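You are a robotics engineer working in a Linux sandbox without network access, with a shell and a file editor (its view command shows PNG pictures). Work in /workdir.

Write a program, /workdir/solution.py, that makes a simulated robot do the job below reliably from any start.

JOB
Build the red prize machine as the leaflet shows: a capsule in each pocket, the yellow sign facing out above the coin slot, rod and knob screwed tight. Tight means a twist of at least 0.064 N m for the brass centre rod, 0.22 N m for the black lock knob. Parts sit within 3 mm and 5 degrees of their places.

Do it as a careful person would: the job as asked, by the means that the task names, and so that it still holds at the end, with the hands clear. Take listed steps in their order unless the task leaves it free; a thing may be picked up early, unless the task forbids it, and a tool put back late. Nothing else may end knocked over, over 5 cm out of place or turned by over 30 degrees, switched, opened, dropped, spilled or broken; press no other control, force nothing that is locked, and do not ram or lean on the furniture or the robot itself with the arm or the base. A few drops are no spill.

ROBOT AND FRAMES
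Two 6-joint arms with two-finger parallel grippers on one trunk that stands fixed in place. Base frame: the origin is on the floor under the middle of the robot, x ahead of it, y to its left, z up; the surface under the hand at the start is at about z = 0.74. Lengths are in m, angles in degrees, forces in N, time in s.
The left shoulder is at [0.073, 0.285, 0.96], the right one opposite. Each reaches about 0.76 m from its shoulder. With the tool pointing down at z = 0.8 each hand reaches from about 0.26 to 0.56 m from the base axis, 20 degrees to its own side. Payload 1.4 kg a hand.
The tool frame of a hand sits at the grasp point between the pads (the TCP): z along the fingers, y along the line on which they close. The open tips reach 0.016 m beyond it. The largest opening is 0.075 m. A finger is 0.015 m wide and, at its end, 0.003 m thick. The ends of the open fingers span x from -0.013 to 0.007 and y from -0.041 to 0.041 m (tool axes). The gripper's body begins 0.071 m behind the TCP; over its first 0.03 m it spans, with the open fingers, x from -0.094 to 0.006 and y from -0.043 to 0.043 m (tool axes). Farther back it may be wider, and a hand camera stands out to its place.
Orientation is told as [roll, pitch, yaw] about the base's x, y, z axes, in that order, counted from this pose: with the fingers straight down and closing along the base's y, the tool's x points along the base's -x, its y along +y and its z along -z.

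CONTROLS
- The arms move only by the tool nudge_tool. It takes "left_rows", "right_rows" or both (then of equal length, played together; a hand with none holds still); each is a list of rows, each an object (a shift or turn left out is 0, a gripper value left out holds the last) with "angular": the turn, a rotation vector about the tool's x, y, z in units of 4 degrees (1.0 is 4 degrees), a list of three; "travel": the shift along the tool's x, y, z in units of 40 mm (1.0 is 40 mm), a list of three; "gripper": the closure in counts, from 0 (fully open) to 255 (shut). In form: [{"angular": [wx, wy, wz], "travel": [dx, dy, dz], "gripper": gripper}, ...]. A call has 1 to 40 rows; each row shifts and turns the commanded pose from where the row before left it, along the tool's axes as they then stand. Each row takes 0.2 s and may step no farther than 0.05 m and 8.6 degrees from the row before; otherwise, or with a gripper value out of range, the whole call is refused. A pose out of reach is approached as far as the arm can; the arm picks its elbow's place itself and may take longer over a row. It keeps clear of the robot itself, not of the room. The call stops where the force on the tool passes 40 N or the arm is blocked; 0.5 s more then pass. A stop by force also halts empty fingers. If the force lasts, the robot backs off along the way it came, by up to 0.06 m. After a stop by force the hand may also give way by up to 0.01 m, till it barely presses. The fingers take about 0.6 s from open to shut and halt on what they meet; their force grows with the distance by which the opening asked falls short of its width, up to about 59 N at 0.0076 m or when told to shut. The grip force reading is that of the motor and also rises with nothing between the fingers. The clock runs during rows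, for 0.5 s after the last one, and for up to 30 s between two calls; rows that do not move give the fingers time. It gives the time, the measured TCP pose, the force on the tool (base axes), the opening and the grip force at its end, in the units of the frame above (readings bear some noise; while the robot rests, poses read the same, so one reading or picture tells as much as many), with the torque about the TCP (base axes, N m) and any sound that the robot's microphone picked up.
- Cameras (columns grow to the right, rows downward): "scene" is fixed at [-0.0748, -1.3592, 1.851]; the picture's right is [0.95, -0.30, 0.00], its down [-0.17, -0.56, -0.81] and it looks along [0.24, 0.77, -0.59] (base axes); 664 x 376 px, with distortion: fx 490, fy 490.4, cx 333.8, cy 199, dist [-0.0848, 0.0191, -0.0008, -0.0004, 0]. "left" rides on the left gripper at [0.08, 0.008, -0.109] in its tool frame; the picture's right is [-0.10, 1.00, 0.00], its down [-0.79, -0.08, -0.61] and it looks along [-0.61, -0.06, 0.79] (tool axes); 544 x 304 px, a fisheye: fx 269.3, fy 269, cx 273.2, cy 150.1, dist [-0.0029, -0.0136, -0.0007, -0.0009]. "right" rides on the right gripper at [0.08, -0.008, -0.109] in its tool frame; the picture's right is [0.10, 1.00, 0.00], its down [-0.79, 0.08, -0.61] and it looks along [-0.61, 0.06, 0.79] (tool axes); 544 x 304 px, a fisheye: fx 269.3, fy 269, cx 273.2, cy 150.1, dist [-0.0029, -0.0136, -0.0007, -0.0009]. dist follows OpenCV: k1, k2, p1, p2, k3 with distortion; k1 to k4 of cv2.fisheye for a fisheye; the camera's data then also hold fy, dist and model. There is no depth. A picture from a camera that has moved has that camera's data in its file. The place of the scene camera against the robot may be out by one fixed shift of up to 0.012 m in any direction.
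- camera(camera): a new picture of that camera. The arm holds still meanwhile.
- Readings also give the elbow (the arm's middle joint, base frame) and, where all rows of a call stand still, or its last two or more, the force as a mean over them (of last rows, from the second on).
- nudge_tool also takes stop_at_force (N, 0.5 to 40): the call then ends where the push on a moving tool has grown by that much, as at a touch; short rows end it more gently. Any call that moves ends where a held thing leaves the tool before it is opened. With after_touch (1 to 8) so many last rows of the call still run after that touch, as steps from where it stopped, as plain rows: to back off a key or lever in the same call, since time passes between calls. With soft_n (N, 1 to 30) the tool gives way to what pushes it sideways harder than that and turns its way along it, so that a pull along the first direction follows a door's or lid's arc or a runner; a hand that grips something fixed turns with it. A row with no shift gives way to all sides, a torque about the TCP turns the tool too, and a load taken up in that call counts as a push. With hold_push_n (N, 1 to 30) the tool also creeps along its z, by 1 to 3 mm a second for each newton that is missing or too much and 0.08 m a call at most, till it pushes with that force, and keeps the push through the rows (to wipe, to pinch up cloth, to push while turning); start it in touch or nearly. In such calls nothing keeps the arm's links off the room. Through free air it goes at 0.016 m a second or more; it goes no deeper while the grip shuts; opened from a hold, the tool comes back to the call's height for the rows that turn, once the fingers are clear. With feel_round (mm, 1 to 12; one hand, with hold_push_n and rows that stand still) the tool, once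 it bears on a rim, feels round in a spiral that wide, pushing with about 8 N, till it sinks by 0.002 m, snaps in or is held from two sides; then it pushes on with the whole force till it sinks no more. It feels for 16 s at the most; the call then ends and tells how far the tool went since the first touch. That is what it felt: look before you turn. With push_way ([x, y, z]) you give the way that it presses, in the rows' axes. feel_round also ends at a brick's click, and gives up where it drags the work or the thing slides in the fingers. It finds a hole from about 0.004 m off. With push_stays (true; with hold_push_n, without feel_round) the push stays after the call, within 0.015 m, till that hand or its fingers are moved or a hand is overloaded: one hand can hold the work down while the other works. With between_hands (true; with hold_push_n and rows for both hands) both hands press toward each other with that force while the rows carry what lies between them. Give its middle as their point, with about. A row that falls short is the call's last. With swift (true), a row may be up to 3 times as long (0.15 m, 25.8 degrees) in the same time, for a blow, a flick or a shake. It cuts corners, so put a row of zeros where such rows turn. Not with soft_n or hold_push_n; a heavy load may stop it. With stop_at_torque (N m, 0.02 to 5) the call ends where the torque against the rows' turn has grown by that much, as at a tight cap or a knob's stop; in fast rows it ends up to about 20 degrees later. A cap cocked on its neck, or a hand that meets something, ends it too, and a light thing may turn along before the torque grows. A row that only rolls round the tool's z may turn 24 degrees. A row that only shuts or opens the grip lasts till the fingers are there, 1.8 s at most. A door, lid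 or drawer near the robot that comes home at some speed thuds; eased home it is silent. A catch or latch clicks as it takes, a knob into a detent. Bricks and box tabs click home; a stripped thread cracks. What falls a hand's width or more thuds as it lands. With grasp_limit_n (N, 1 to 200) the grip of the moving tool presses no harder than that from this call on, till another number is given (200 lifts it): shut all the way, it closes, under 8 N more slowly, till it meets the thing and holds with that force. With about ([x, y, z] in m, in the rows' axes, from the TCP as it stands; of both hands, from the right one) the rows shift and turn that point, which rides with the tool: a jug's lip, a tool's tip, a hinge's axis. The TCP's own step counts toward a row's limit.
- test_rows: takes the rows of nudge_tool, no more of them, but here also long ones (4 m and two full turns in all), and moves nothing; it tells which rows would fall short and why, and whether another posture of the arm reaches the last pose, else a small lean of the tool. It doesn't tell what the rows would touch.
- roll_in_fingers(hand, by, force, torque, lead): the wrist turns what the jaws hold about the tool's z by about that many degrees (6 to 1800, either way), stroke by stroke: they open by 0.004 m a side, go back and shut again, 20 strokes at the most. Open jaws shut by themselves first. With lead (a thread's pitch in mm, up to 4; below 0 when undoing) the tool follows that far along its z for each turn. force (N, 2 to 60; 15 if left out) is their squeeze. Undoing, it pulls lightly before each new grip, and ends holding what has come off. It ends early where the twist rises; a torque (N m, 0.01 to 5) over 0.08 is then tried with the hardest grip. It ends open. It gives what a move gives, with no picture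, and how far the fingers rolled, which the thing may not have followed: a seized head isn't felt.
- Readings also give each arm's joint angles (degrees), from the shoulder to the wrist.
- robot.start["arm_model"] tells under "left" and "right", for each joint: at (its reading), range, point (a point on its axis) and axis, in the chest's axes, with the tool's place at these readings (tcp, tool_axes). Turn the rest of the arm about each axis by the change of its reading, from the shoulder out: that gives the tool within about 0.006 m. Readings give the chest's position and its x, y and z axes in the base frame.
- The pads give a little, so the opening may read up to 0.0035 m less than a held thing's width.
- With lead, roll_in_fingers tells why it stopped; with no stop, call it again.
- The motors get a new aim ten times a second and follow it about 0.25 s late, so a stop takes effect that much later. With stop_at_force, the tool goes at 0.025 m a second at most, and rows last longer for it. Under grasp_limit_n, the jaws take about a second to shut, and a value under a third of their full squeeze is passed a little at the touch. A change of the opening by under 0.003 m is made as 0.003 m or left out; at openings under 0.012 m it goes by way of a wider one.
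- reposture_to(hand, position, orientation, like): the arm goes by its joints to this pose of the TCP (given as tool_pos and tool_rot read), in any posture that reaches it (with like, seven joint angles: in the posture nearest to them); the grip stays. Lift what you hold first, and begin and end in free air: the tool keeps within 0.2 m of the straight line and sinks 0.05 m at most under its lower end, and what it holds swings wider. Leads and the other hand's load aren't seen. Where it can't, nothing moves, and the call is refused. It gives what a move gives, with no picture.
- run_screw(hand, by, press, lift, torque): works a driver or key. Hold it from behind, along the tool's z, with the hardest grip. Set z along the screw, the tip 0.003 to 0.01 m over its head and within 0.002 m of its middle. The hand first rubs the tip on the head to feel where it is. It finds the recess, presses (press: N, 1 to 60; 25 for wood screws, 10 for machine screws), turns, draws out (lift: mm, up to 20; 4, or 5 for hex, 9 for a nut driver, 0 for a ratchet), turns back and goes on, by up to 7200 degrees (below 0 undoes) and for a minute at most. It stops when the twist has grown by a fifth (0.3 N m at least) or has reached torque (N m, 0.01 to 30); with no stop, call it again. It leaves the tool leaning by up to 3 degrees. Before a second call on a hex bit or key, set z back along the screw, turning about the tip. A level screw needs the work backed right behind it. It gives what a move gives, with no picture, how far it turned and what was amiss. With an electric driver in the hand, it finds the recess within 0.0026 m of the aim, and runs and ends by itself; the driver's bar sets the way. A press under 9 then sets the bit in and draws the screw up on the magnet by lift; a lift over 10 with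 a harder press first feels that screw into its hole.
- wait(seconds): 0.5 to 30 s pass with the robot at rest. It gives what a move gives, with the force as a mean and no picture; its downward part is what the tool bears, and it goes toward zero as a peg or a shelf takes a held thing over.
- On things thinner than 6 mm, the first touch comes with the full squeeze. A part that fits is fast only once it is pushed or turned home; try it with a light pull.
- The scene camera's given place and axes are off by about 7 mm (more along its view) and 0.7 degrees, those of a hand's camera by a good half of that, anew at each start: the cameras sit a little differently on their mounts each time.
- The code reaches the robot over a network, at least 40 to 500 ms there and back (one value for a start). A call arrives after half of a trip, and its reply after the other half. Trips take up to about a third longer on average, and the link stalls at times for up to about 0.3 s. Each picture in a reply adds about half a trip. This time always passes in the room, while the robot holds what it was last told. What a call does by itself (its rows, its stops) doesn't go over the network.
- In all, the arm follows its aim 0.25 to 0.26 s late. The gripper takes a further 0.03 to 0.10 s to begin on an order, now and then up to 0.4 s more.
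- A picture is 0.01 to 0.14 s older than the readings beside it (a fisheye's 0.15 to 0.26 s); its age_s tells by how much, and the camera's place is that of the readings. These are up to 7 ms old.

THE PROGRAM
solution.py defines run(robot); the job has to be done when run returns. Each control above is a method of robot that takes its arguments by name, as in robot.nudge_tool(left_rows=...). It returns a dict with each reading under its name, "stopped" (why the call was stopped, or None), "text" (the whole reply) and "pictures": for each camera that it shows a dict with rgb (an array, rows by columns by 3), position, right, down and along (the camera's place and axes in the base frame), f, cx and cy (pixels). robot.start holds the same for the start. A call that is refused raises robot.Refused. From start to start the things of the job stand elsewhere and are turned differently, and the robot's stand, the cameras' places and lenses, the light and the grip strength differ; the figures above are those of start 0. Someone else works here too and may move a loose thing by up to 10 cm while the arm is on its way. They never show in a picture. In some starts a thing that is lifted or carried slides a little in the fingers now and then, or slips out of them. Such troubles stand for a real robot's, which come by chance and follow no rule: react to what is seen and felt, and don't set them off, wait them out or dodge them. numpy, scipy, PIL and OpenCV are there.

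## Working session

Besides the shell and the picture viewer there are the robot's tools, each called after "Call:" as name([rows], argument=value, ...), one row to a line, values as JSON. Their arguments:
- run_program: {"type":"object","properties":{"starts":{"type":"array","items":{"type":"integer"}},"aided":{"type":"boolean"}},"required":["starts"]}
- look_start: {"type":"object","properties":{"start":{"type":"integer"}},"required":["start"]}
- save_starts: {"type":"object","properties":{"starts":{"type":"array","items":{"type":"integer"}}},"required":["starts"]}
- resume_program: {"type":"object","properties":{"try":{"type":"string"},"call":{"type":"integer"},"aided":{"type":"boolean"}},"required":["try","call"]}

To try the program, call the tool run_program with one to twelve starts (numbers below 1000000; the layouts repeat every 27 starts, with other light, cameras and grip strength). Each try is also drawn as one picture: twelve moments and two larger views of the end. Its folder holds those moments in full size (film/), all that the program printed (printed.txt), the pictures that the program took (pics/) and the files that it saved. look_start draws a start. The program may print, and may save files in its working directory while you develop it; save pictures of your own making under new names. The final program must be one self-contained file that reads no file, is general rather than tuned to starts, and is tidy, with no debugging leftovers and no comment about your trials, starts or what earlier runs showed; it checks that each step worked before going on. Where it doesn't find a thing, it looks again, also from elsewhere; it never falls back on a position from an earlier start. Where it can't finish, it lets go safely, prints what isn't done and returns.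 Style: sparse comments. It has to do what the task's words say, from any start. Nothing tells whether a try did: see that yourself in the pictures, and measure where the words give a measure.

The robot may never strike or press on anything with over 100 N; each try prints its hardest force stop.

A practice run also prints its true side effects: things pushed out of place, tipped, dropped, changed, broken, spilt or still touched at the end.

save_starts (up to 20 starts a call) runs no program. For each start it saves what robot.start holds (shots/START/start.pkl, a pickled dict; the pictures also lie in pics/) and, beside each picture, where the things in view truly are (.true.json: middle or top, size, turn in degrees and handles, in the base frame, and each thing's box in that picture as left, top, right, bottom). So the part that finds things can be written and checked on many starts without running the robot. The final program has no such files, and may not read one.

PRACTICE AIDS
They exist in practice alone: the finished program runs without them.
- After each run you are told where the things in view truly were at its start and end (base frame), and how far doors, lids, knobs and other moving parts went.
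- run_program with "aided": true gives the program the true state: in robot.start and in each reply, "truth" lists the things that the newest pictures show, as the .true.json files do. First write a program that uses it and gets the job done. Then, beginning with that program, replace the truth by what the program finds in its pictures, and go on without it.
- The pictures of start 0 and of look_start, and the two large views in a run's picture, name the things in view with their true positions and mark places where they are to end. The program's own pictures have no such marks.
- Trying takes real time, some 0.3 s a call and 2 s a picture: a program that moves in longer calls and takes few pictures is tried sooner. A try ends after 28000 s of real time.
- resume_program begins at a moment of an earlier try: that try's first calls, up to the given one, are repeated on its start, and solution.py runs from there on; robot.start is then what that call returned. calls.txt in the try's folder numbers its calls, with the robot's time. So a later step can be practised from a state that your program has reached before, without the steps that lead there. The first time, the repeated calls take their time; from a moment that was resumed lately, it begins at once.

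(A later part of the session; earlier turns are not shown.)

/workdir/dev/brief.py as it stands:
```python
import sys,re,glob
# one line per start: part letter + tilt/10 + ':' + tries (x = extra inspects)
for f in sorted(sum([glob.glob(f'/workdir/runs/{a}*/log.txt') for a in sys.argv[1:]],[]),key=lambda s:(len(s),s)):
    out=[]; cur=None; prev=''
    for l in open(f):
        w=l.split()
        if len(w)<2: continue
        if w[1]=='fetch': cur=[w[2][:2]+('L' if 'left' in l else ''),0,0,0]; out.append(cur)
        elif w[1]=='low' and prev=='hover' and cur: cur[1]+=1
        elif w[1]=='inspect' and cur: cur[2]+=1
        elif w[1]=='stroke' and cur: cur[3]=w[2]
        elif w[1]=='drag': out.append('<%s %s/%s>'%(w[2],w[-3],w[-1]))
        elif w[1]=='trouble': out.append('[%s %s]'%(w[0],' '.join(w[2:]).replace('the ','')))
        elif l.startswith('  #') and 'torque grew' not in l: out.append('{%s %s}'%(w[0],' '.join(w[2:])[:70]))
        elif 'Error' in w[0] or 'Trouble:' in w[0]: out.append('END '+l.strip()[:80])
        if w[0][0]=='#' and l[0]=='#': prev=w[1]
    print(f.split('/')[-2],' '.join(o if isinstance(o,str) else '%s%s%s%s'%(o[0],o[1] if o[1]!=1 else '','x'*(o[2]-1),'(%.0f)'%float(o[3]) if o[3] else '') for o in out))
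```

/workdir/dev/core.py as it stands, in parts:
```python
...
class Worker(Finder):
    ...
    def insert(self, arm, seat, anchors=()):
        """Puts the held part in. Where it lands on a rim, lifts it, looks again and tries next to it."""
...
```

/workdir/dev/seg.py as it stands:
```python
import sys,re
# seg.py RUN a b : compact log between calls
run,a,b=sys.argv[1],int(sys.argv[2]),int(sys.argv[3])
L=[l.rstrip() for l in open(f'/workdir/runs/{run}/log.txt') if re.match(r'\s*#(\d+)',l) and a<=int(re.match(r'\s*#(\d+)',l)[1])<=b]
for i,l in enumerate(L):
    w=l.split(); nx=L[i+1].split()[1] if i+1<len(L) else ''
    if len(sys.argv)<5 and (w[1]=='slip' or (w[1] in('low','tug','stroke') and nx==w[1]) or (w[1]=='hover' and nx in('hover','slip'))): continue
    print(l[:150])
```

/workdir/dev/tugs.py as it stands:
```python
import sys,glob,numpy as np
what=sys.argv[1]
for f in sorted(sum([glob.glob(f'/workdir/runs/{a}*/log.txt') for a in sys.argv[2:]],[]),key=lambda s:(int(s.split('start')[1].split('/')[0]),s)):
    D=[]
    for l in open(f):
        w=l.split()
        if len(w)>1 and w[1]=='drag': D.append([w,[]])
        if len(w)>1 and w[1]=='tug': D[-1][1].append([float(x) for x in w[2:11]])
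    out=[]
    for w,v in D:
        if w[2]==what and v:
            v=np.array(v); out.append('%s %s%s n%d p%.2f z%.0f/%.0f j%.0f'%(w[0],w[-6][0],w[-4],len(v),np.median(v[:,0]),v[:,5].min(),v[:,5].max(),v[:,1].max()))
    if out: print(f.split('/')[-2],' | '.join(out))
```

Call:
run_program(starts=[64,66,62,80,69,59,68,70,72,73,74,76], aided=true)

```text
start 64: the program ran to its end; ended at 3321 s after 1195 calls; force stops 0; side effects: none; picture: runs/031_start64/film.png
truly, at the start (base frame, m): prize machine base middle [0.607, 0.015, 0.791], turned -171.0 degrees; pocket wheel middle [0.343, 0.174, 0.758], turned -81.0 degrees; yellow capsule middle [0.446, 0.194, 0.76], turned -89.0 degrees; yellow capsule middle [0.447, 0.147, 0.76], turned -89.0 degrees; yellow capsule middle [0.447, 0.1, 0.76], turned -89.0 degrees; yellow capsule middle [0.448, 0.053, 0.76], turned -89.0 degrees; corner post middle [0.396, -0.17, 0.807], turned -100.0 degrees; corner post middle [0.39, -0.205, 0.807], turned -100.0 degrees; corner post middle [0.384, -0.241, 0.807], turned -100.0 degrees; corner post middle [0.378, -0.276, 0.807], turned -100.0 degrees; sign pane middle [0.608, -0.161, 0.795], turned -107.0 degrees; plain pane middle [0.643, -0.172, 0.795], turned -107.0 degrees; plain pane middle [0.677, -0.183, 0.795], turned -107.0 degrees; plain pane middle [0.711, -0.193, 0.795], turned -107.0 degrees; prize machine lid middle [0.6, 0.307, 0.754], turned 176.0 degrees; brass centre rod middle [0.372, -0.312, 0.811], turned -100.0 degrees
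truly, at the end (base frame, m): prize machine base middle [0.393, -0.063, 0.791], turned -95.0 degrees; pocket wheel middle [0.404, -0.064, 0.85], turned 173.0 degrees; yellow capsule middle [0.401, -0.094, 0.848], turned 143.0 degrees; yellow capsule middle [0.433, -0.068, 0.848], turned -154.0 degrees; yellow capsule middle [0.406, -0.034, 0.848], turned -89.0 degrees; yellow capsule middle [0.375, -0.061, 0.848], turned -95.0 degrees; corner post middle [0.342, -0.116, 0.87], turned -94.0 degrees; corner post middle [0.352, -0.002, 0.87], turned -95.0 degrees; corner post middle [0.456, -0.126, 0.87], turned 175.0 degrees; corner post middle [0.465, -0.012, 0.87], turned 175.0 degrees; sign pane middle [0.347, -0.059, 0.882], turned -95.0 degrees; plain pane middle [0.399, -0.121, 0.882], turned 176.0 degrees; plain pane middle [0.409, -0.007, 0.882], turned 175.0 degrees; plain pane middle [0.46, -0.069, 0.882], turned -95.0 degrees; prize machine lid middle [0.404, -0.065, 0.94], turned 85.0 degrees; brass centre rod middle [0.404, -0.064, 0.901], turned 59.0 degrees
[ck clear_away call 1195 t=3321 cpu=206]

start 66: the program ran to its end; ended at 2874 s after 960 calls; force stops 0; side effects: none; picture: runs/031_start66/film.png
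truly, at the start (base frame, m): prize machine base middle [0.703, -0.1, 0.791], turned 89.0 degrees; pocket wheel middle [0.49, -0.103, 0.758], turned -31.0 degrees; yellow capsule middle [0.508, 0.185, 0.76], turned -78.0 degrees; yellow capsule middle [0.518, 0.139, 0.76], turned -78.0 degrees; yellow capsule middle [0.528, 0.093, 0.76], turned -78.0 degrees; yellow capsule middle [0.538, 0.047, 0.76], turned -78.0 degrees; corner post middle [0.486, -0.227, 0.807], turned -99.0 degrees; corner post middle [0.481, -0.263, 0.807], turned -99.0 degrees; corner post middle [0.475, -0.298, 0.807], turned -99.0 degrees; corner post middle [0.47, -0.334, 0.807], turned -99.0 degrees; sign pane middle [0.664, -0.292, 0.795], turned -85.0 degrees; plain pane middle [0.7, -0.289, 0.795], turned -85.0 degrees; plain pane middle [0.736, -0.286, 0.795], turned -85.0 degrees; plain pane middle [0.772, -0.284, 0.795], turned -85.0 degrees; prize machine lid middle [0.7, 0.235, 0.754], turned -31.0 degrees; brass centre rod middle [0.464, -0.369, 0.811], turned -99.0 degrees
truly, at the end (base frame, m): prize machine base middle [0.513, -0.113, 0.791], turned 80.0 degrees; pocket wheel middle [0.501, -0.111, 0.85], turned -10.0 degrees; yellow capsule middle [0.496, -0.14, 0.848], turned -73.0 degrees; yellow capsule middle [0.472, -0.105, 0.848], turned -130.0 degrees; yellow capsule middle [0.507, -0.082, 0.848], turned -39.0 degrees; yellow capsule middle [0.53, -0.117, 0.848], turned -130.0 degrees; corner post middle [0.436, -0.157, 0.87], turned -100.0 degrees; corner post middle [0.456, -0.045, 0.87], turned -100.0 degrees; corner post middle [0.548, -0.178, 0.87], turned -10.0 degrees; corner post middle [0.568, -0.065, 0.87], turned 170.0 degrees; sign pane middle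 [0.664, -0.292, 0.795], turned -85.0 degrees; plain pane middle [0.7, -0.289, 0.795], turned -85.0 degrees; plain pane middle [0.736, -0.286, 0.795], turned -85.0 degrees; plain pane middle [0.772, -0.284, 0.795], turned -85.0 degrees; prize machine lid middle [0.7, 0.235, 0.754], turned -31.0 degrees; brass centre rod middle [0.502, -0.111, 0.901], turned -98.0 degrees
<run_path>.Trouble: no hold on the pane brings it to its place

start 62: the program ran to its end; ended at 3708 s after 1319 calls; force stops 0; side effects: none; picture: runs/031_start62/film.png
truly, at the start (base frame, m): prize machine base middle [0.605, 0.077, 0.791], turned 83.0 degrees; pocket wheel middle [0.436, 0.127, 0.758], turned -81.0 degrees; yellow capsule middle [0.448, 0.38, 0.76], turned -85.0 degrees; yellow capsule middle [0.452, 0.333, 0.76], turned -85.0 degrees; yellow capsule middle [0.456, 0.286, 0.76], turned -85.0 degrees; yellow capsule middle [0.461, 0.239, 0.76], turned -85.0 degrees; corner post middle [0.433, -0.144, 0.807], turned -88.0 degrees; corner post middle [0.434, -0.18, 0.807], turned -88.0 degrees; corner post middle [0.436, -0.216, 0.807], turned -88.0 degrees; corner post middle [0.437, -0.252, 0.807], turned -88.0 degrees; sign pane middle [0.645, -0.154, 0.795], turned -58.0 degrees; plain pane middle [0.675, -0.135, 0.795], turned -58.0 degrees; plain pane middle [0.706, -0.116, 0.795], turned -58.0 degrees; plain pane middle [0.737, -0.098, 0.795], turned -58.0 degrees; prize machine lid middle [0.619, 0.289, 0.754], turned -108.0 degrees; brass centre rod middle [0.438, -0.288, 0.811], turned -88.0 degrees
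truly, at the end (base frame, m): prize machine base middle [0.427, -0.03, 0.791], turned 85.0 degrees; pocket wheel middle [0.416, -0.029, 0.85], turned -5.0 degrees; yellow capsule middle [0.446, -0.032, 0.848], turned 146.0 degrees; yellow capsule middle [0.413, -0.058, 0.848], turned -64.0 degrees; yellow capsule middle [0.42, 0.0, 0.848], turned -95.0 degrees; yellow capsule middle [0.386, -0.026, 0.848], turned -156.0 degrees; corner post middle [0.354, -0.08, 0.87], turned -5.0 degrees; corner post middle [0.365, 0.033, 0.87], turned 85.0 degrees; corner post middle [0.468, -0.091, 0.87], turned -5.0 degrees; corner post middle [0.478, 0.023, 0.87], turned 175.0 degrees; sign pane middle [0.473, -0.034, 0.882], turned 85.0 degrees; plain pane middle [0.421, 0.028, 0.882], turned -5.0 degrees; plain pane middle [0.359, -0.023, 0.882], turned 85.0 degrees; plain pane middle [0.411, -0.086, 0.882], turned -5.0 degrees; prize machine lid middle [0.416, -0.029, 0.94], turned 174.0 degrees; brass centre rod middle [0.416, -0.029, 0.901], turned 59.0 degrees
[ck clear_away call 1319 t=3708 cpu=330]

start 80: the program ran to its end; ended at 2660 s after 1093 calls; force stops 0; side effects: none; picture: runs/031_start80/film.png
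truly, at the start (base frame, m): prize machine base middle [0.591, 0.08, 0.791], turned 173.0 degrees; pocket wheel middle [0.419, -0.113, 0.758], turned 154.0 degrees; yellow capsule middle [0.334, 0.197, 0.76], turned -81.0 degrees; yellow capsule middle [0.342, 0.15, 0.76], turned -81.0 degrees; yellow capsule middle [0.349, 0.104, 0.76], turned -81.0 degrees; yellow capsule middle [0.356, 0.057, 0.76], turned -81.0 degrees; corner post middle [0.455, -0.252, 0.807], turned -106.0 degrees; corner post middle [0.445, -0.286, 0.807], turned -106.0 degrees; corner post middle [0.436, -0.321, 0.807], turned -106.0 degrees; corner post middle [0.426, -0.356, 0.807], turned -106.0 degrees; sign pane middle [0.544, -0.317, 0.795], turned -78.0 degrees; plain pane middle [0.579, -0.309, 0.795], turned -78.0 degrees; plain pane middle [0.614, -0.302, 0.795], turned -78.0 degrees; plain pane middle [0.649, -0.295, 0.795], turned -78.0 degrees; prize machine lid middle [0.588, 0.278, 0.754], turned -105.0 degrees; brass centre rod middle [0.416, -0.39, 0.811], turned -106.0 degrees
truly, at the end (base frame, m): prize machine base middle [0.396, -0.096, 0.791], turned 79.0 degrees; pocket wheel middle [0.385, -0.094, 0.85], turned 169.0 degrees; yellow capsule middle [0.379, -0.123, 0.848], turned 168.0 degrees; yellow capsule middle [0.356, -0.088, 0.848], turned -131.0 degrees; yellow capsule middle [0.413, -0.099, 0.848], turned -133.0 degrees; yellow capsule middle [0.391, -0.064, 0.848], turned -103.0 degrees; corner post middle [0.318, -0.139, 0.87], turned -101.0 degrees; corner post middle [0.339, -0.027, 0.87], turned 79.0 degrees; corner post middle [0.43, -0.16, 0.87], turned -11.0 degrees; corner post middle [0.451, -0.048, 0.87], turned -10.0 degrees; sign pane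 middle [0.441, -0.104, 0.882], turned 79.0 degrees; plain pane middle [0.329, -0.083, 0.882], turned 79.0 degrees; plain pane middle [0.374, -0.15, 0.882], turned -11.0 degrees; plain pane middle [0.395, -0.038, 0.882], turned -10.0 degrees; prize machine lid middle [0.384, -0.094, 0.94], turned 170.0 degrees; brass centre rod middle [0.385, -0.094, 0.901], turned 56.0 degrees
[ck clear_away call 1093 t=2660 cpu=213]

start 69: the program ran to its end; ended at 3311 s after 1082 calls; force stops 0; side effects: none; picture: runs/031_start69/film.png
truly, at the start (base frame, m): prize machine base middle [0.482, 0.081, 0.791], turned 172.0 degrees; pocket wheel middle [0.584, 0.27, 0.758], turned -168.0 degrees; yellow capsule middle [0.435, 0.399, 0.76], turned -95.0 degrees; yellow capsule middle [0.431, 0.352, 0.76], turned -95.0 degrees; yellow capsule middle [0.427, 0.305, 0.76], turned -95.0 degrees; yellow capsule middle [0.423, 0.258, 0.76], turned -95.0 degrees; corner post middle [0.442, -0.082, 0.807], turned -124.0 degrees; corner post middle [0.422, -0.111, 0.807], turned -124.0 degrees; corner post middle [0.401, -0.141, 0.807], turned -124.0 degrees; corner post middle [0.381, -0.171, 0.807], turned -124.0 degrees; sign pane middle [0.574, -0.165, 0.795], turned -78.0 degrees; plain pane middle [0.609, -0.158, 0.795], turned -78.0 degrees; plain pane middle [0.644, -0.15, 0.795], turned -78.0 degrees; plain pane middle [0.68, -0.142, 0.795], turned -78.0 degrees; prize machine lid middle [0.58, 0.445, 0.754], turned 177.0 degrees; brass centre rod middle [0.361, -0.2, 0.811], turned -124.0 degrees
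truly, at the end (base frame, m): prize machine base middle [0.39, 0.052, 0.791], turned -178.0 degrees; pocket wheel middle [0.39, 0.041, 0.85], turned 92.0 degrees; yellow capsule middle [0.39, 0.071, 0.848], turned -119.0 degrees; yellow capsule middle [0.361, 0.041, 0.848], turned -121.0 degrees; yellow capsule middle [0.393, 0.012, 0.848], turned -121.0 degrees; yellow capsule middle [0.42, 0.042, 0.848], turned -86.0 degrees; corner post middle [0.335, -0.017, 0.87], turned -88.0 degrees; corner post middle [0.332, 0.097, 0.87], turned -88.0 degrees; corner post middle [0.449, -0.014, 0.87], turned -179.0 degrees; corner post middle [0.446, 0.1, 0.87], turned -88.0 degrees; sign pane middle [0.541, -0.172, 0.795], turned -96.0 degrees; plain pane middle [0.447, 0.043, 0.882], turned 92.0 degrees; plain pane middle [0.333, 0.04, 0.882], turned 91.0 degrees; plain pane middle [0.391, -0.015, 0.882], turned 1.0 degrees; prize machine lid middle [0.58, 0.445, 0.754], turned 177.0 degrees; brass centre rod middle [0.39, 0.041, 0.901], turned -113.0 degrees
<run_path>.Trouble: the sign pane is not under the hand

start 59: the program ran to its end; ended at 3009 s after 1112 calls; force stops 0; side effects: none; picture: runs/031_start59/film.png
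truly, at the start (base frame, m): prize machine base middle [0.598, -0.115, 0.791], turned 72.0 degrees; pocket wheel middle [0.38, -0.096, 0.758], turned 18.0 degrees; yellow capsule middle [0.471, 0.166, 0.76], turned -77.0 degrees; yellow capsule middle [0.482, 0.12, 0.76], turned -77.0 degrees; yellow capsule middle [0.492, 0.074, 0.76], turned -77.0 degrees; yellow capsule middle [0.503, 0.028, 0.76], turned -77.0 degrees; corner post middle [0.427, -0.203, 0.807], turned -98.0 degrees; corner post middle [0.422, -0.239, 0.807], turned -98.0 degrees; corner post middle [0.418, -0.275, 0.807], turned -98.0 degrees; corner post middle [0.413, -0.31, 0.807], turned -98.0 degrees; sign pane middle [0.626, -0.355, 0.795], turned -82.0 degrees; plain pane middle [0.662, -0.35, 0.795], turned -82.0 degrees; plain pane middle [0.697, -0.345, 0.795], turned -82.0 degrees; plain pane middle [0.733, -0.34, 0.795], turned -82.0 degrees; prize machine lid middle [0.627, 0.099, 0.754], turned 179.0 degrees; brass centre rod middle [0.408, -0.346, 0.811], turned -98.0 degrees
truly, at the end (base frame, m): prize machine base middle [0.451, -0.093, 0.791], turned 78.0 degrees; pocket wheel middle [0.44, -0.091, 0.85], turned 78.0 degrees; yellow capsule middle [0.446, -0.062, 0.848], turned -72.0 degrees; yellow capsule middle [0.434, -0.121, 0.848], turned -44.0 degrees; yellow capsule middle [0.469, -0.096, 0.848], turned -132.0 degrees; yellow capsule middle [0.411, -0.085, 0.848], turned -103.0 degrees; corner post middle [0.372, -0.135, 0.87], turned -102.0 degrees; corner post middle [0.396, -0.023, 0.87], turned 78.0 degrees; corner post middle [0.483, -0.159, 0.87], turned -12.0 degrees; corner post middle [0.508, -0.047, 0.87], turned 167.0 degrees; sign pane middle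 [0.495, -0.103, 0.882], turned 78.0 degrees; plain pane middle [0.452, -0.035, 0.882], turned -12.0 degrees; plain pane middle [0.384, -0.08, 0.882], turned 78.0 degrees; plain pane middle [0.427, -0.146, 0.882], turned -12.0 degrees; prize machine lid middle [0.44, -0.092, 0.94], turned 168.0 degrees; brass centre rod middle [0.44, -0.091, 0.901], turned 50.0 degrees
[ck clear_away call 1112 t=3009 cpu=160]

start 68: the program ran to its end; ended at 2648 s after 1007 calls; force stops 0; side effects: none; picture: runs/031_start68/film.png
truly, at the start (base frame, m): prize machine base middle [0.408, -0.048, 0.791], turned -91.0 degrees; pocket wheel middle [0.445, 0.115, 0.758], turned -100.0 degrees; yellow capsule middle [0.317, 0.261, 0.76], turned -96.0 degrees; yellow capsule middle [0.312, 0.215, 0.76], turned -96.0 degrees; yellow capsule middle [0.307, 0.168, 0.76], turned -96.0 degrees; yellow capsule middle [0.302, 0.121, 0.76], turned -96.0 degrees; corner post middle [0.281, -0.223, 0.807], turned -73.0 degrees; corner post middle [0.291, -0.257, 0.807], turned -73.0 degrees; corner post middle [0.301, -0.292, 0.807], turned -73.0 degrees; corner post middle [0.311, -0.326, 0.807], turned -73.0 degrees; sign pane middle [0.452, -0.32, 0.795], turned -76.0 degrees; plain pane middle [0.487, -0.311, 0.795], turned -76.0 degrees; plain pane middle [0.522, -0.303, 0.795], turned -76.0 degrees; plain pane middle [0.557, -0.294, 0.795], turned -76.0 degrees; prize machine lid middle [0.488, 0.294, 0.754], turned -69.0 degrees; brass centre rod middle [0.322, -0.361, 0.811], turned -73.0 degrees
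truly, at the end (base frame, m): prize machine base middle [0.339, -0.076, 0.791], turned -92.0 degrees; pocket wheel middle [0.35, -0.077, 0.85], turned 178.0 degrees; yellow capsule middle [0.321, -0.075, 0.848], turned -92.0 degrees; yellow capsule middle [0.348, -0.106, 0.848], turned 145.0 degrees; yellow capsule middle [0.38, -0.077, 0.848], turned 179.0 degrees; yellow capsule middle [0.351, -0.047, 0.848], turned -91.0 degrees; corner post middle [0.281, -0.223, 0.807], turned -74.0 degrees; corner post middle [0.291, -0.257, 0.807], turned -74.0 degrees; corner post middle [0.301, -0.292, 0.807], turned -74.0 degrees; corner post middle [0.316, -0.417, 0.747], turned -100.0 degrees; sign pane middle [0.452, -0.32, 0.795], turned -76.0 degrees; plain pane middle [0.487, -0.311, 0.795], turned -76.0 degrees; plain pane middle [0.522, -0.303, 0.795], turned -76.0 degrees; plain pane middle [0.557, -0.294, 0.795], turned -76.0 degrees; prize machine lid middle [0.488, 0.294, 0.754], turned -69.0 degrees; brass centre rod middle [0.35, -0.076, 0.901], turned 76.0 degrees
<run_path>.Trouble: the post is not to be seen

start 70: the program ran to its end; ended at 2499 s after 971 calls; force stops 0; side effects: none; picture: runs/031_start70/film.png
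truly, at the start (base frame, m): prize machine base middle [0.497, -0.112, 0.791], turned -83.0 degrees; pocket wheel middle [0.448, 0.123, 0.758], turned 32.0 degrees; yellow capsule middle [0.282, 0.155, 0.76], turned -107.0 degrees; yellow capsule middle [0.268, 0.11, 0.76], turned -107.0 degrees; yellow capsule middle [0.254, 0.065, 0.76], turned -107.0 degrees; yellow capsule middle [0.24, 0.02, 0.76], turned -107.0 degrees; corner post middle [0.35, -0.154, 0.807], turned -117.0 degrees; corner post middle [0.333, -0.186, 0.807], turned -117.0 degrees; corner post middle [0.317, -0.218, 0.807], turned -117.0 degrees; corner post middle [0.3, -0.25, 0.807], turned -117.0 degrees; sign pane middle [0.512, -0.31, 0.795], turned -73.0 degrees; plain pane middle [0.546, -0.3, 0.795], turned -73.0 degrees; plain pane middle [0.581, -0.289, 0.795], turned -73.0 degrees; plain pane middle [0.615, -0.279, 0.795], turned -73.0 degrees; prize machine lid middle [0.495, 0.288, 0.754], turned -84.0 degrees; brass centre rod middle [0.284, -0.282, 0.811], turned -117.0 degrees
truly, at the end (base frame, m): prize machine base middle [0.374, -0.033, 0.791], turned 86.0 degrees; pocket wheel middle [0.362, -0.032, 0.85], turned -4.0 degrees; yellow capsule middle [0.332, -0.031, 0.848], turned -132.0 degrees; yellow capsule middle [0.359, -0.061, 0.848], turned -125.0 degrees; yellow capsule middle [0.391, -0.035, 0.848], turned -153.0 degrees; yellow capsule middle [0.365, -0.003, 0.848], turned -127.0 degrees; corner post middle [0.302, -0.085, 0.87], turned -93.0 degrees; corner post middle [0.31, 0.029, 0.87], turned -93.0 degrees; corner post middle [0.416, -0.092, 0.87], turned 176.0 degrees; corner post middle [0.423, 0.021, 0.87], turned -94.0 degrees; sign pane middle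 [0.42, -0.035, 0.882], turned 86.0 degrees; plain pane middle [0.367, 0.025, 0.882], turned -3.0 degrees; plain pane middle [0.306, -0.029, 0.882], turned 86.0 degrees; plain pane middle [0.359, -0.088, 0.882], turned -4.0 degrees; prize machine lid middle [0.363, -0.032, 0.94], turned 176.0 degrees; brass centre rod middle [0.363, -0.032, 0.901], turned 59.0 degrees
[ck clear_away call 971 t=2498 cpu=224]

start 72: the program ran to its end; ended at 2341 s after 809 calls; force stops 0; side effects: none; picture: runs/031_start72/film.png
truly, at the start (base frame, m): prize machine base middle [0.452, -0.007, 0.791], turned 75.0 degrees; pocket wheel middle [0.654, -0.029, 0.758], turned 76.0 degrees; yellow capsule middle [0.441, 0.265, 0.76], turned -116.0 degrees; yellow capsule middle [0.42, 0.222, 0.76], turned -116.0 degrees; yellow capsule middle [0.4, 0.18, 0.76], turned -116.0 degrees; yellow capsule middle [0.38, 0.138, 0.76], turned -116.0 degrees; corner post middle [0.438, -0.18, 0.807], turned -89.0 degrees; corner post middle [0.439, -0.216, 0.807], turned -89.0 degrees; corner post middle [0.44, -0.252, 0.807], turned -89.0 degrees; corner post middle [0.441, -0.288, 0.807], turned -89.0 degrees; sign pane middle [0.582, -0.18, 0.795], turned -118.0 degrees; plain pane middle [0.614, -0.197, 0.795], turned -118.0 degrees; plain pane middle [0.645, -0.214, 0.795], turned -118.0 degrees; plain pane middle [0.677, -0.231, 0.795], turned -118.0 degrees; prize machine lid middle [0.619, 0.421, 0.754], turned -74.0 degrees; brass centre rod middle [0.441, -0.324, 0.811], turned -89.0 degrees
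truly, at the end (base frame, m): prize machine base middle [0.415, -0.044, 0.791], turned 175.0 degrees; pocket wheel middle [0.414, -0.055, 0.85], turned 86.0 degrees; yellow capsule middle [0.443, -0.058, 0.848], turned 176.0 degrees; yellow capsule middle [0.411, -0.083, 0.848], turned 116.0 degrees; yellow capsule middle [0.415, -0.025, 0.848], turned -123.0 degrees; yellow capsule middle [0.384, -0.054, 0.848], turned -152.0 degrees; corner post middle [0.352, -0.107, 0.87], turned -95.0 degrees; corner post middle [0.362, 0.006, 0.87], turned -95.0 degrees; corner post middle [0.466, -0.117, 0.87], turned -4.0 degrees; corner post middle [0.475, -0.003, 0.87], turned -95.0 degrees; sign pane middle [0.562, -0.159, 0.795], turned -139.0 degrees; plain pane middle [0.471, -0.06, 0.882], turned -95.0 degrees; plain pane middle [0.409, -0.112, 0.882], turned 175.0 degrees; plain pane middle [0.357, -0.05, 0.882], turned -95.0 degrees; prize machine lid middle [0.619, 0.421, 0.754], turned -74.0 degrees; brass centre rod middle [0.414, -0.055, 0.901], turned 59.0 degrees
<run_path>.Trouble: the pane is not under the hand

start 73: the program ran to its end; ended at 2003 s after 768 calls; force stops 0; side effects: none; picture: runs/031_start73/film.png
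truly, at the start (base frame, m): prize machine base middle [0.465, -0.042, 0.791], turned 97.0 degrees; pocket wheel middle [0.536, 0.115, 0.758], turned -160.0 degrees; yellow capsule middle [0.392, 0.305, 0.76], turned -125.0 degrees; yellow capsule middle [0.364, 0.267, 0.76], turned -125.0 degrees; yellow capsule middle [0.337, 0.229, 0.76], turned -125.0 degrees; yellow capsule middle [0.31, 0.191, 0.76], turned -125.0 degrees; corner post middle [0.304, -0.194, 0.807], turned -74.0 degrees; corner post middle [0.314, -0.229, 0.807], turned -74.0 degrees; corner post middle [0.325, -0.263, 0.807], turned -74.0 degrees; corner post middle [0.335, -0.298, 0.807], turned -74.0 degrees; sign pane middle [0.454, -0.238, 0.795], turned -109.0 degrees; plain pane middle [0.489, -0.25, 0.795], turned -109.0 degrees; plain pane middle [0.523, -0.261, 0.795], turned -109.0 degrees; plain pane middle [0.557, -0.273, 0.795], turned -109.0 degrees; prize machine lid middle [0.555, 0.338, 0.754], turned -14.0 degrees; brass centre rod middle [0.345, -0.333, 0.811], turned -74.0 degrees
truly, at the end (base frame, m): prize machine base middle [0.351, -0.038, 0.791], turned 177.0 degrees; pocket wheel middle [0.351, -0.049, 0.85], turned 175.0 degrees; yellow capsule middle [0.348, -0.079, 0.848], turned -127.0 degrees; yellow capsule middle [0.38, -0.051, 0.848], turned 148.0 degrees; yellow capsule middle [0.352, -0.019, 0.848], turned -124.0 degrees; corner post middle [0.291, -0.103, 0.87], turned -93.0 degrees; corner post middle [0.297, 0.01, 0.87], turned 87.0 degrees; corner post middle [0.405, -0.109, 0.87], turned -3.0 degrees; corner post middle [0.411, 0.005, 0.87], turned -3.0 degrees; sign pane middle [0.354, 0.008, 0.882], turned 178.0 degrees; plain pane middle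 [0.408, -0.052, 0.882], turned -93.0 degrees; plain pane middle [0.294, -0.047, 0.882], turned -93.0 degrees; plain pane middle [0.348, -0.106, 0.882], turned 177.0 degrees; prize machine lid middle [0.351, -0.049, 0.94], turned -93.0 degrees; brass centre rod middle [0.351, -0.049, 0.901], turned 94.0 degrees; black lock knob middle [0.768, -0.192, 0.749], turned -53.0 degrees
<run_path>.Trouble: no hold on the knob brings it to its place

start 74: the program ran to its end; ended at 2180 s after 825 calls; force stops 0; side effects: none; picture: runs/031_start74/film.png
truly, at the start (base frame, m): prize machine base middle [0.318, -0.043, 0.791], turned -72.0 degrees; pocket wheel middle [0.557, 0.107, 0.758], turned 104.0 degrees; yellow capsule middle [0.422, 0.25, 0.76], turned -99.0 degrees; yellow capsule middle [0.415, 0.204, 0.76], turned -99.0 degrees; yellow capsule middle [0.408, 0.157, 0.76], turned -99.0 degrees; yellow capsule middle [0.401, 0.111, 0.76], turned -99.0 degrees; corner post middle [0.322, -0.218, 0.807], turned -69.0 degrees; corner post middle [0.335, -0.252, 0.807], turned -69.0 degrees; corner post middle [0.348, -0.285, 0.807], turned -69.0 degrees; corner post middle [0.361, -0.319, 0.807], turned -69.0 degrees; sign pane middle [0.467, -0.207, 0.795], turned -102.0 degrees; plain pane middle [0.502, -0.215, 0.795], turned -102.0 degrees; plain pane middle [0.538, -0.222, 0.795], turned -102.0 degrees; plain pane middle [0.573, -0.229, 0.795], turned -102.0 degrees; prize machine lid middle [0.474, 0.4, 0.754], turned 144.0 degrees; brass centre rod middle [0.374, -0.353, 0.811], turned -69.0 degrees
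truly, at the end (base frame, m): prize machine base middle [0.332, -0.051, 0.791], turned -90.0 degrees; pocket wheel middle [0.343, -0.051, 0.85], turned 0.0 degrees; yellow capsule middle [0.314, -0.051, 0.848], turned -119.0 degrees; yellow capsule middle [0.344, -0.081, 0.848], turned -90.0 degrees; yellow capsule middle [0.343, -0.021, 0.848], turned -91.0 degrees; yellow capsule middle [0.373, -0.051, 0.848], turned -149.0 degrees; corner post middle [0.286, -0.109, 0.87], turned -90.0 degrees; corner post middle [0.285, 0.006, 0.87], turned 90.0 degrees; corner post middle [0.4, -0.108, 0.87], turned 0.0 degrees; corner post middle [0.399, 0.006, 0.87], turned 0.0 degrees; sign pane middle [0.285, -0.052, 0.882], turned -90.0 degrees; plain pane middle [0.399, -0.051, 0.882], turned -90.0 degrees; plain pane middle [0.343, -0.108, 0.882], turned -179.0 degrees; plain pane middle [0.342, 0.005, 0.882], turned -180.0 degrees; prize machine lid middle [0.343, -0.051, 0.94], turned 0.0 degrees; brass centre rod middle [0.343, -0.051, 0.901], turned 94.0 degrees
[ck clear_away call 825 t=2179 cpu=179]

start 76: the program ran to its end; ended at 2470 s after 987 calls; force stops 0; side effects: none; picture: runs/031_start76/film.png
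truly, at the start (base frame, m): prize machine base middle [0.574, -0.063, 0.791], turned 97.0 degrees; pocket wheel middle [0.537, 0.142, 0.758], turned -73.0 degrees; yellow capsule middle [0.384, 0.12, 0.76], turned -118.0 degrees; yellow capsule middle [0.362, 0.078, 0.76], turned -118.0 degrees; yellow capsule middle [0.34, 0.037, 0.76], turned -118.0 degrees; yellow capsule middle [0.317, -0.004, 0.76], turned -118.0 degrees; corner post middle [0.288, -0.189, 0.807], turned -62.0 degrees; corner post middle [0.305, -0.221, 0.807], turned -62.0 degrees; corner post middle [0.322, -0.253, 0.807], turned -62.0 degrees; corner post middle [0.339, -0.284, 0.807], turned -62.0 degrees; sign pane middle [0.591, -0.223, 0.795], turned -126.0 degrees; plain pane middle [0.62, -0.245, 0.795], turned -126.0 degrees; plain pane middle [0.649, -0.266, 0.795], turned -126.0 degrees; plain pane middle [0.678, -0.287, 0.795], turned -126.0 degrees; prize machine lid middle [0.505, 0.368, 0.754], turned 170.0 degrees; brass centre rod middle [0.356, -0.316, 0.811], turned -62.0 degrees
truly, at the end (base frame, m): prize machine base middle [0.423, -0.098, 0.791], turned 156.0 degrees; pocket wheel middle [0.418, -0.108, 0.85], turned -114.0 degrees; yellow capsule middle [0.407, -0.134, 0.848], turned -115.0 degrees; yellow capsule middle [0.393, -0.096, 0.848], turned -113.0 degrees; yellow capsule middle [0.446, -0.121, 0.848], turned -109.0 degrees; yellow capsule middle [0.431, -0.081, 0.848], turned -116.0 degrees; corner post middle [0.343, -0.137, 0.87], turned -24.0 degrees; corner post middle [0.447, -0.183, 0.87], turned -24.0 degrees; corner post middle [0.39, -0.033, 0.87], turned 66.0 degrees; corner post middle [0.494, -0.079, 0.87], turned 66.0 degrees; sign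 pane middle [0.442, -0.056, 0.882], turned 156.0 degrees; plain pane middle [0.396, -0.159, 0.882], turned 156.0 degrees; plain pane middle [0.367, -0.084, 0.882], turned -114.0 degrees; plain pane middle [0.471, -0.131, 0.882], turned -114.0 degrees; prize machine lid middle [0.418, -0.108, 0.94], turned 66.0 degrees; brass centre rod middle [0.419, -0.108, 0.901], turned 72.0 degrees
[ck clear_away call 987 t=2470 cpu=198]
```

```bash
cd /workdir; cp dev/core.py dev/core031.py; cp -r src dev/src_031; python3 dev/brief.py 031; python3 dev/tugs.py base 031; python3 dev/tugs.py pane 031
```

```text
031_start59 wh0 <base 14/14> {#172 right hand out of reach, approached as far as the arm can: row 1 (row } <base 7/7> wh caL ca caL caL ro(2174) po po po po2 <pane 1/13> <pane 13/13> pa pa pa2 <pane 10/10> si liL kn(2213)
031_start62 knL0 <base 17/17> {#122 stopped in row 1 (left hand): the held thing left the tool} <base 5/5> whL caL caL caL caL ro(2165) po po po po <pane 1/12> [#642 sign pane is not under hand] <pane 1/12> [#647 sign pane is not under hand] <pane 1/12> [#652 sign pane is not under hand] <pane 1/12> [#657 sign pane is not under hand] <pane 1/12> [#662 sign pane is not under hand] <pane 1/12> [#667 sign pane is not under hand] <pane 1/12> [#672 sign pane is not under hand] <pane 1/12> [#677 sign pane is not under hand] <pane 1/12> [#682 sign pane is not under hand] <pane 1/12> [#687 sign pane is not under hand] <pane 1/12> [#692 sign pane is not under hand] <pane 1/12> [#697 sign pane is not under hand] [#701 no hold on pane brings it to its place] <pane 1/12> [#706 sign pane is not under hand] <pane 1/12> [#711 sign pane is not under hand] <pane 1/12> [#717 sign pane is not under hand] <pane 1/12> [#722 sign pane is not under hand] <pane 1/12> [#727 sign pane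 is not under hand] <pane 1/11> [#733 sign pane is not under hand] <pane 1/12> [#738 sign pane is not under hand] <pane 1/12> [#743 sign pane is not under hand] <pane 1/12> [#748 sign pane is not under hand] <pane 1/12> [#753 sign pane is not under hand] <pane 1/12> [#759 sign pane is not under hand] <pane 1/12> [#764 sign pane is not under hand] [#768 no hold on pane brings it to its place] <pane 1/12> [#773 sign pane is not under hand] <pane 1/12> [#778 sign pane is not under hand] <pane 1/12> [#783 sign pane is not under hand] <pane 1/12> [#788 sign pane is not under hand] <pane 1/12> [#793 sign pane is not under hand] <pane 1/12> [#799 sign pane is not under hand] <pane 1/12> [#804 sign pane is not under hand] <pane 1/12> [#809 sign pane is not under hand] <pane 1/12> [#814 sign pane is not under hand] <pane 1/11> [#819 sign pane is not under hand] <pane 1/11> [#824 sign pane is not under hand] <pane 1/11> [#829 sign pane is not under hand] [#833 no hold on pane brings it to its place] <pane 1/11> [#838 sign pane is not under hand] <pane 1/11> [#843 sign pane is not under hand] <pane 1/11> [#848 sign pane is not under hand] <pane 1/11> [#853 sign pane is not under hand] <pane 1/12> [#858 sign pane is not under hand] <pane 1/11> <pane 11/11> pa pax pa <pane 10/10> six liL knL(2330) {#1304 stopped in row 18 (left hand): the held thing left the tool}
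031_start64 kn0 <base 7/27> <base 5/20> <base 16/16> <base 12/12> whL caL caL caL caL ro(2166) po po po po <pane 7/7> [#732 sign pane is not under hand] <pane 7/7> [#739 sign pane is not under hand] <pane 7/7> [#744 sign pane is not under hand] <pane 7/7> [#750 sign pane is not under hand] <pane 7/7> [#755 sign pane is not under hand] <pane 7/7> [#762 sign pane is not under hand] <pane 7/7> pax pa pa si2 liL kn(2210)
031_start66 wh0 <base 14/14> wh ca ca2x caL caL ro(2163) po po po po <pane 1/13> [#623 sign pane is not under hand] <pane 1/13> [#628 sign pane is not under hand] <pane 1/13> [#633 sign pane is not under hand] <pane 1/13> [#638 sign pane is not under hand] <pane 1/13> [#643 sign pane is not under hand] <pane 1/13> [#651 sign pane is not under hand] <pane 1/13> [#656 sign pane is not under hand] <pane 1/13> [#661 sign pane is not under hand] <pane 1/13> [#667 sign pane is not under hand] <pane 1/13> [#672 sign pane is not under hand] <pane 1/13> [#679 sign pane is not under hand] <pane 1/13> [#684 sign pane is not under hand] [#688 no hold on pane brings it to its place] <pane 1/13> [#693 sign pane is not under hand] <pane 1/13> [#698 sign pane is not under hand] <pane 1/13> [#703 sign pane is not under hand] <pane 1/13> [#708 sign pane is not under hand] <pane 1/13> [#713 sign pane is not under hand] <pane 1/13> [#718 sign pane is not under hand] <pane 1/13> [#724 sign pane is not under hand] <pane 1/13> [#729 sign pane is not under hand] <pane 1/13> [#734 sign pane is not under hand] <pane 1/13> [#740 sign pane is not under hand] <pane 1/13> [#745 sign pane is not under hand] <pane 1/13> [#750 sign pane is not under hand] [#754 no hold on pane brings it to its place] <pane 1/13> [#760 sign pane is not under hand] <pane 1/13> [#766 sign pane is not under hand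] <pane 1/13> [#772 sign pane is not under hand] <pane 1/13> [#777 sign pane is not under hand] <pane 1/13> [#782 sign pane is not under hand] <pane 1/13> [#787 sign pane is not under hand] <pane 1/13> [#792 sign pane is not under hand] <pane 1/13> [#797 sign pane is not under hand] <pane 1/13> [#804 sign pane is not under hand] <pane 1/13> [#809 sign pane is not under hand] <pane 1/13> [#814 sign pane is not under hand] <pane 1/13> [#821 sign pane is not under hand] [#825 no hold on pane brings it to its place] <pane 1/13> [#830 sign pane is not under hand] <pane 1/13> [#836 sign pane is not under hand] <pane 1/13> [#841 sign pane is not under hand] <pane 1/13> [#846 sign pane is not under hand] <pane 1/13> [#853 sign pane is not under hand] <pane 1/13> [#858 sign pane is not under hand] <pane 1/13> [#863 sign pane is not under hand] <pane 1/13> [#868 sign pane is not under hand] <pane 1/13> [#873 sign pane is not under hand] <pane 1/13> [#878 sign pane is not under hand] <pane 1/13> [#883 sign pane is not under hand] <pane 1/13> [#889 sign pane is not under hand] [#893 no hold on pane brings it to its place] <pane 1/13> [#898 sign pane is not under hand] <pane 1/13> [#903 sign pane is not under hand] <pane 1/13> [#908 sign pane is not under hand] <pane 1/13> [#913 sign pane is not under hand] <pane 1/13> [#918 sign pane is not under hand] <pane 1/13> [#924 sign pane is not under hand] <pane 1/13> [#929 sign pane is not under hand] <pane 1/13> [#934 sign pane is not under hand] <pane 1/13> [#939 sign pane is not under hand] <pane 1/13> [#944 sign pane is not under hand] <pane 1/13> [#949 sign pane is not under hand] <pane 1/13> [#956 sign pane is not under hand] [#960 no hold on pane brings it to its place] END <run_path>.Trouble: no hold on the pane brings it to its place
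031_start68 <base 9/9> [#72 fingers missed base] whL ca caL caLx caL ro(2161) po12 [#740 post does not go in] po0 [#935 post is not under hand] [#959 post is not to be seen] [#983 post is not to be seen] [#1007 post is not to be seen] END <run_path>.Trouble: the post is not to be seen
031_start69 <base 4/4> whL caL caL caL caL ro(2158) poL po po po kn0 <pane 4/13> [#573 sign pane is not under hand] <pane 4/13> [#582 sign pane is not under hand] <pane 3/13> [#589 sign pane is not under hand] <pane 4/13> [#599 sign pane is not under hand] <pane 3/13> [#606 sign pane is not under hand] <pane 4/13> [#613 sign pane is not under hand] <pane 4/13> [#620 sign pane is not under hand] <pane 3/13> [#627 sign pane is not under hand] <pane 4/13> [#634 sign pane is not under hand] <pane 4/13> [#642 sign pane is not under hand] <pane 4/13> [#651 sign pane is not under hand] [#656 no hold on pane brings it to its place] <pane 4/13> [#662 sign pane is not under hand] <pane 4/13> [#671 sign pane is not under hand] <pane 4/13> [#680 sign pane is not under hand] <pane 3/13> [#687 sign pane is not under hand] <pane 3/13> [#694 sign pane is not under hand] <pane 4/13> [#701 sign pane is not under hand] <pane 3/13> [#709 sign pane is not under hand] <pane 4/13> [#717 sign pane is not under hand] <pane 3/13> [#726 sign pane is not under hand] <pane 4/13> [#734 sign pane is not under hand] <pane 4/13> [#743 sign pane is not under hand] <pane 4/13> [#749 sign pane is not under hand] [#754 no hold on pane brings it to its place] <pane 4/13> [#762 sign pane is not under hand] <pane 4/13> [#769 sign pane is not under hand] <pane 3/13> [#776 sign pane is not under hand] <pane 4/13> [#783 sign pane is not under hand] <pane 4/13> [#790 sign pane is not under hand] <pane 4/13> [#798 sign pane is not under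 hand] <pane 3/13> [#806 sign pane is not under hand] <pane 3/13> [#816 sign pane is not under hand] <pane 3/12> [#824 sign pane is not under hand] <pane 10/12> pa pa paxxx <pane 13/13> si0 [#1053 sign pane is not under hand] si0 [#1060 sign pane is not under hand] si0 [#1067 sign pane is not under hand] si0 [#1075 sign pane is not under hand] si0 [#1082 sign pane is not under hand] END <run_path>.Trouble: the sign pane is not under the hand
031_start70 <base 18/18> {#84 stopped in row 4 (right hand): the held thing left the tool} <base 11/11> whL ca ca ca caL ro(2172) po3 po po po <pane 6/6> pa pa pa si liL kn(2203)
031_start72 <base 12/12> wh caL caL caL caL ro(2162) po po po po <pane 5/5> pa pa2 paxxx [#761 pane is not in its place] pa0 [#772 pane is not under hand] pa0 [#788 fingers missed pane] pa0 [#795 pane is not under hand] pa0 [#809 pane is not under hand] END <run_path>.Trouble: the pane is not under the hand
031_start73 <base 9/9> whL caL caL caL caLx ro(2162) po po po po pa pa2 pa si liL [#760 no hold on knob brings it to its place] [#762 no hold on knob brings it to its place] [#764 no hold on knob brings it to its place] [#766 no hold on knob brings it to its place] [#768 no hold on knob brings it to its place] END <run_path>.Trouble: no hold on the knob brings it to its place
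031_start74 <base 3/3> whL caL caL caL caL ro(2164) po po po po pa pa2 pa si liL kn(2202)
031_start76 <base 11/11> whL2 ca ca ca ca ro(2164) po po po po <pane 5/5> pa3xxx pa <pane 1/2> [#721 fingers missed sign pane] pa si liL kn(2208)
031_start80 wh0 <base 14/14> {#123 stopped in row 1 (left hand): the held thing left the tool} <base 5/5> wh ca ca caL caL ro(2169) po po po po <pane 6/6> pa3 pa pa sixxx [#855 sign pane is not in its place] sixxx liL kn(2214)
031_start59 #71 r30: n91 p1.69 z-20/-2 j9 | #177 r10: n22 p1.20 z-18/-2 j9
031_start62 #75 l50: n39 p1.29 z-7/-2 j15 | #129 r20: n17 p1.19 z-5/-4 j7
031_start64 #73 r50: n16 p0.68 z-8/-6 j6 | #101 l50: n11 p0.68 z-7/-6 j6 | #127 r40: n31 p1.44 z-13/-3 j6 | #171 r30: n41 p1.43 z-7/-3 j9
031_start66 #72 r50: n41 p1.56 z-6/-4 j8
031_start69 #57 l10: n11 p0.93 z-4/-2 j12
031_start70 #51 r10: n25 p0.94 z-10/-3 j7 | #90 r20: n37 p1.08 z-6/-3 j10
031_start72 #53 r20: n36 p0.91 z-8/-3 j6
031_start73 #57 r20: n29 p1.04 z-3/-1 j8
031_start74 #53 r10: n6 p0.52 z-2/-1 j8
031_start76 #52 r30: n36 p1.27 z-3/-1 j9
031_start80 #72 l30: n44 p1.13 z-12/-3 j13 | #130 r10: n16 p1.14 z-6/-1 j8
031_start59 #710 r40: n25 p0.52 z1/2 j7 | #875 r30: n16 p0.32 z-2/-1 j9
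031_start62 #873 r50: n29 p0.84 z-2/-1 j6 | #1041 r50: n19 p0.53 z-4/-2 j7
031_start64 #764 r40: n10 p0.54 z0/2 j7
031_start69 #827 r20: n21 p0.84 z-2/-1 j9 | #1012 r10: n18 p0.54 z-2/1 j7
031_start70 #625 r10: n9 p0.59 z-2/-1 j7
031_start72 #576 r20: n7 p0.64 z-2/-2 j7
031_start76 #565 r30: n7 p0.57 z-1/0 j6
031_start80 #622 r10: n9 p0.51 z-1/-0 j7
```

```bash
cd /workdir && python3 dev/seg.py 031_start66 615 634; python3 dev/seg.py 031_start69 566 583;  python3 dev/seg.py 031_start69 1040 1061; python3 dev/seg.py 031_start64 724 733; python3 - <<'E'
import cv2,sys
sys.path.insert(0,'/workdir/dev')
import numpy as np
F=['031_start66/f0623_holder','031_start66/f0623_confirm','031_start69/f0573_holder','031_start69/f1053_holder','031_start64/f0732_holder','031_start62/f0642_holder']
ims=[cv2.resize(cv2.imread(f'/workdir/runs/{f}.jpg'),None,fx=.65,fy=.65,interpolation=cv2.INTER_AREA) for f in F]
cv2.imwrite('/tmp/a.png',np.vstack([np.hstack(ims[i:i+2]) for i in (0,2,4)]))
E
```

```text
#615 inspect post 0.94/157 0.70/116 -0.1 0.0 0.3 -0.0 0.1 0.7 err 0.3 0.3 -0.0 tilt 0
#615 wide post 0.94/157 0.70/116 -0.1 0.0 0.3 -0.0 0.1 0.7 err 0.3 0.3 -0.0 tilt 0
#618 holder pane rack 0.97/136
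#618 confirm sign pane 0.78/156 err -1.9 2.2 0.0 tilt 3
#618 drag pane rack right tilt 70: 1 of 13
#623 holder pane rack 0.00/0
#623 confirm sign pane 0.67/76 err -1.3 0.5 -0.0 tilt 3
#623 trouble the sign pane is not under the hand
#625 holder pane rack 0.88/144
#625 confirm sign pane 0.91/183 err -0.0 4.0 -0.0 tilt 3
#625 drag pane rack right tilt 70: 1 of 13
#628 holder pane rack 0.00/0
#628 confirm sign pane 0.64/76 err 1.5 1.2 -0.1 tilt 3
#628 trouble the sign pane is not under the hand
#630 holder pane rack 0.87/126
#630 confirm sign pane 0.77/154 err -2.0 1.6 0.0 tilt 3
#630 drag pane rack right tilt 70: 1 of 13
#633 holder pane rack 0.00/0
#633 confirm sign pane 0.68/82 err -2.4 0.2 -0.0 tilt 3
#633 trouble the sign pane is not under the hand
#568 holder pane rack 0.67/107
#568 confirm sign pane 0.57/113 err 15.6 3.2 -0.5 tilt 3
#568 drag pane rack left tilt 60: 4 of 13
#573 holder pane rack 0.79/9
#573 confirm sign pane 0.41/23 err 12.5 2.4 -0.3 tilt 3
#573 trouble the sign pane is not under the hand
#576 holder pane rack 0.80/114
#576 confirm sign pane 0.59/119 err 15.8 2.7 -0.2 tilt 3
#576 drag pane rack left tilt 60: 4 of 13
#582 holder pane rack 0.82/10
#582 confirm sign pane 0.24/13 err 13.6 1.6 -0.1 tilt 3
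#582 trouble the sign pane is not under the hand
#1043 tug 0.54 6.0 -1 0.0 0.0 0.4 -0.2 -0.6 -0.0
#1048 holder pane rack 0.96/136
#1048 confirm sign pane 0.76/154 err 2.2 2.6 0.0 tilt 6
#1050 holder pane rack 0.98/145
#1050 confirm sign pane 0.86/173 err 3.3 0.7 0.0 tilt 6
#1050 fetch sign pane right tilt 50
#1053 holder pane rack 0.96/30
#1053 confirm sign pane 0.31/26 err 3.2 -0.5 0.0 tilt 6
#1053 trouble the sign pane is not under the hand
#1055 holder pane rack 0.90/113
#1055 confirm sign pane 0.74/149 err 2.2 1.4 0.0 tilt 6
#1057 holder pane rack 0.96/117
#1057 confirm sign pane 0.78/148 err 1.9 1.3 0.0 tilt 6
#1057 fetch sign pane right tilt 40
#1060 holder pane rack 0.99/43
#1060 confirm sign pane 0.35/31 err 2.6 0.7 -0.1 tilt 6
#1060 trouble the sign pane is not under the hand
#727 spot 1.11 pane rack 0.84/111 0.94/110
#729 holder pane rack 0.85/106
#729 confirm sign pane 0.78/153 err -2.0 -1.8 0.0 tilt 6
#729 drag pane rack right tilt 50: 7 of 7
#732 holder pane rack 0.99/3
#732 confirm sign pane 0.13/10 err -2.4 -1.8 0.0 tilt 6
#732 trouble the sign pane is not under the hand
```

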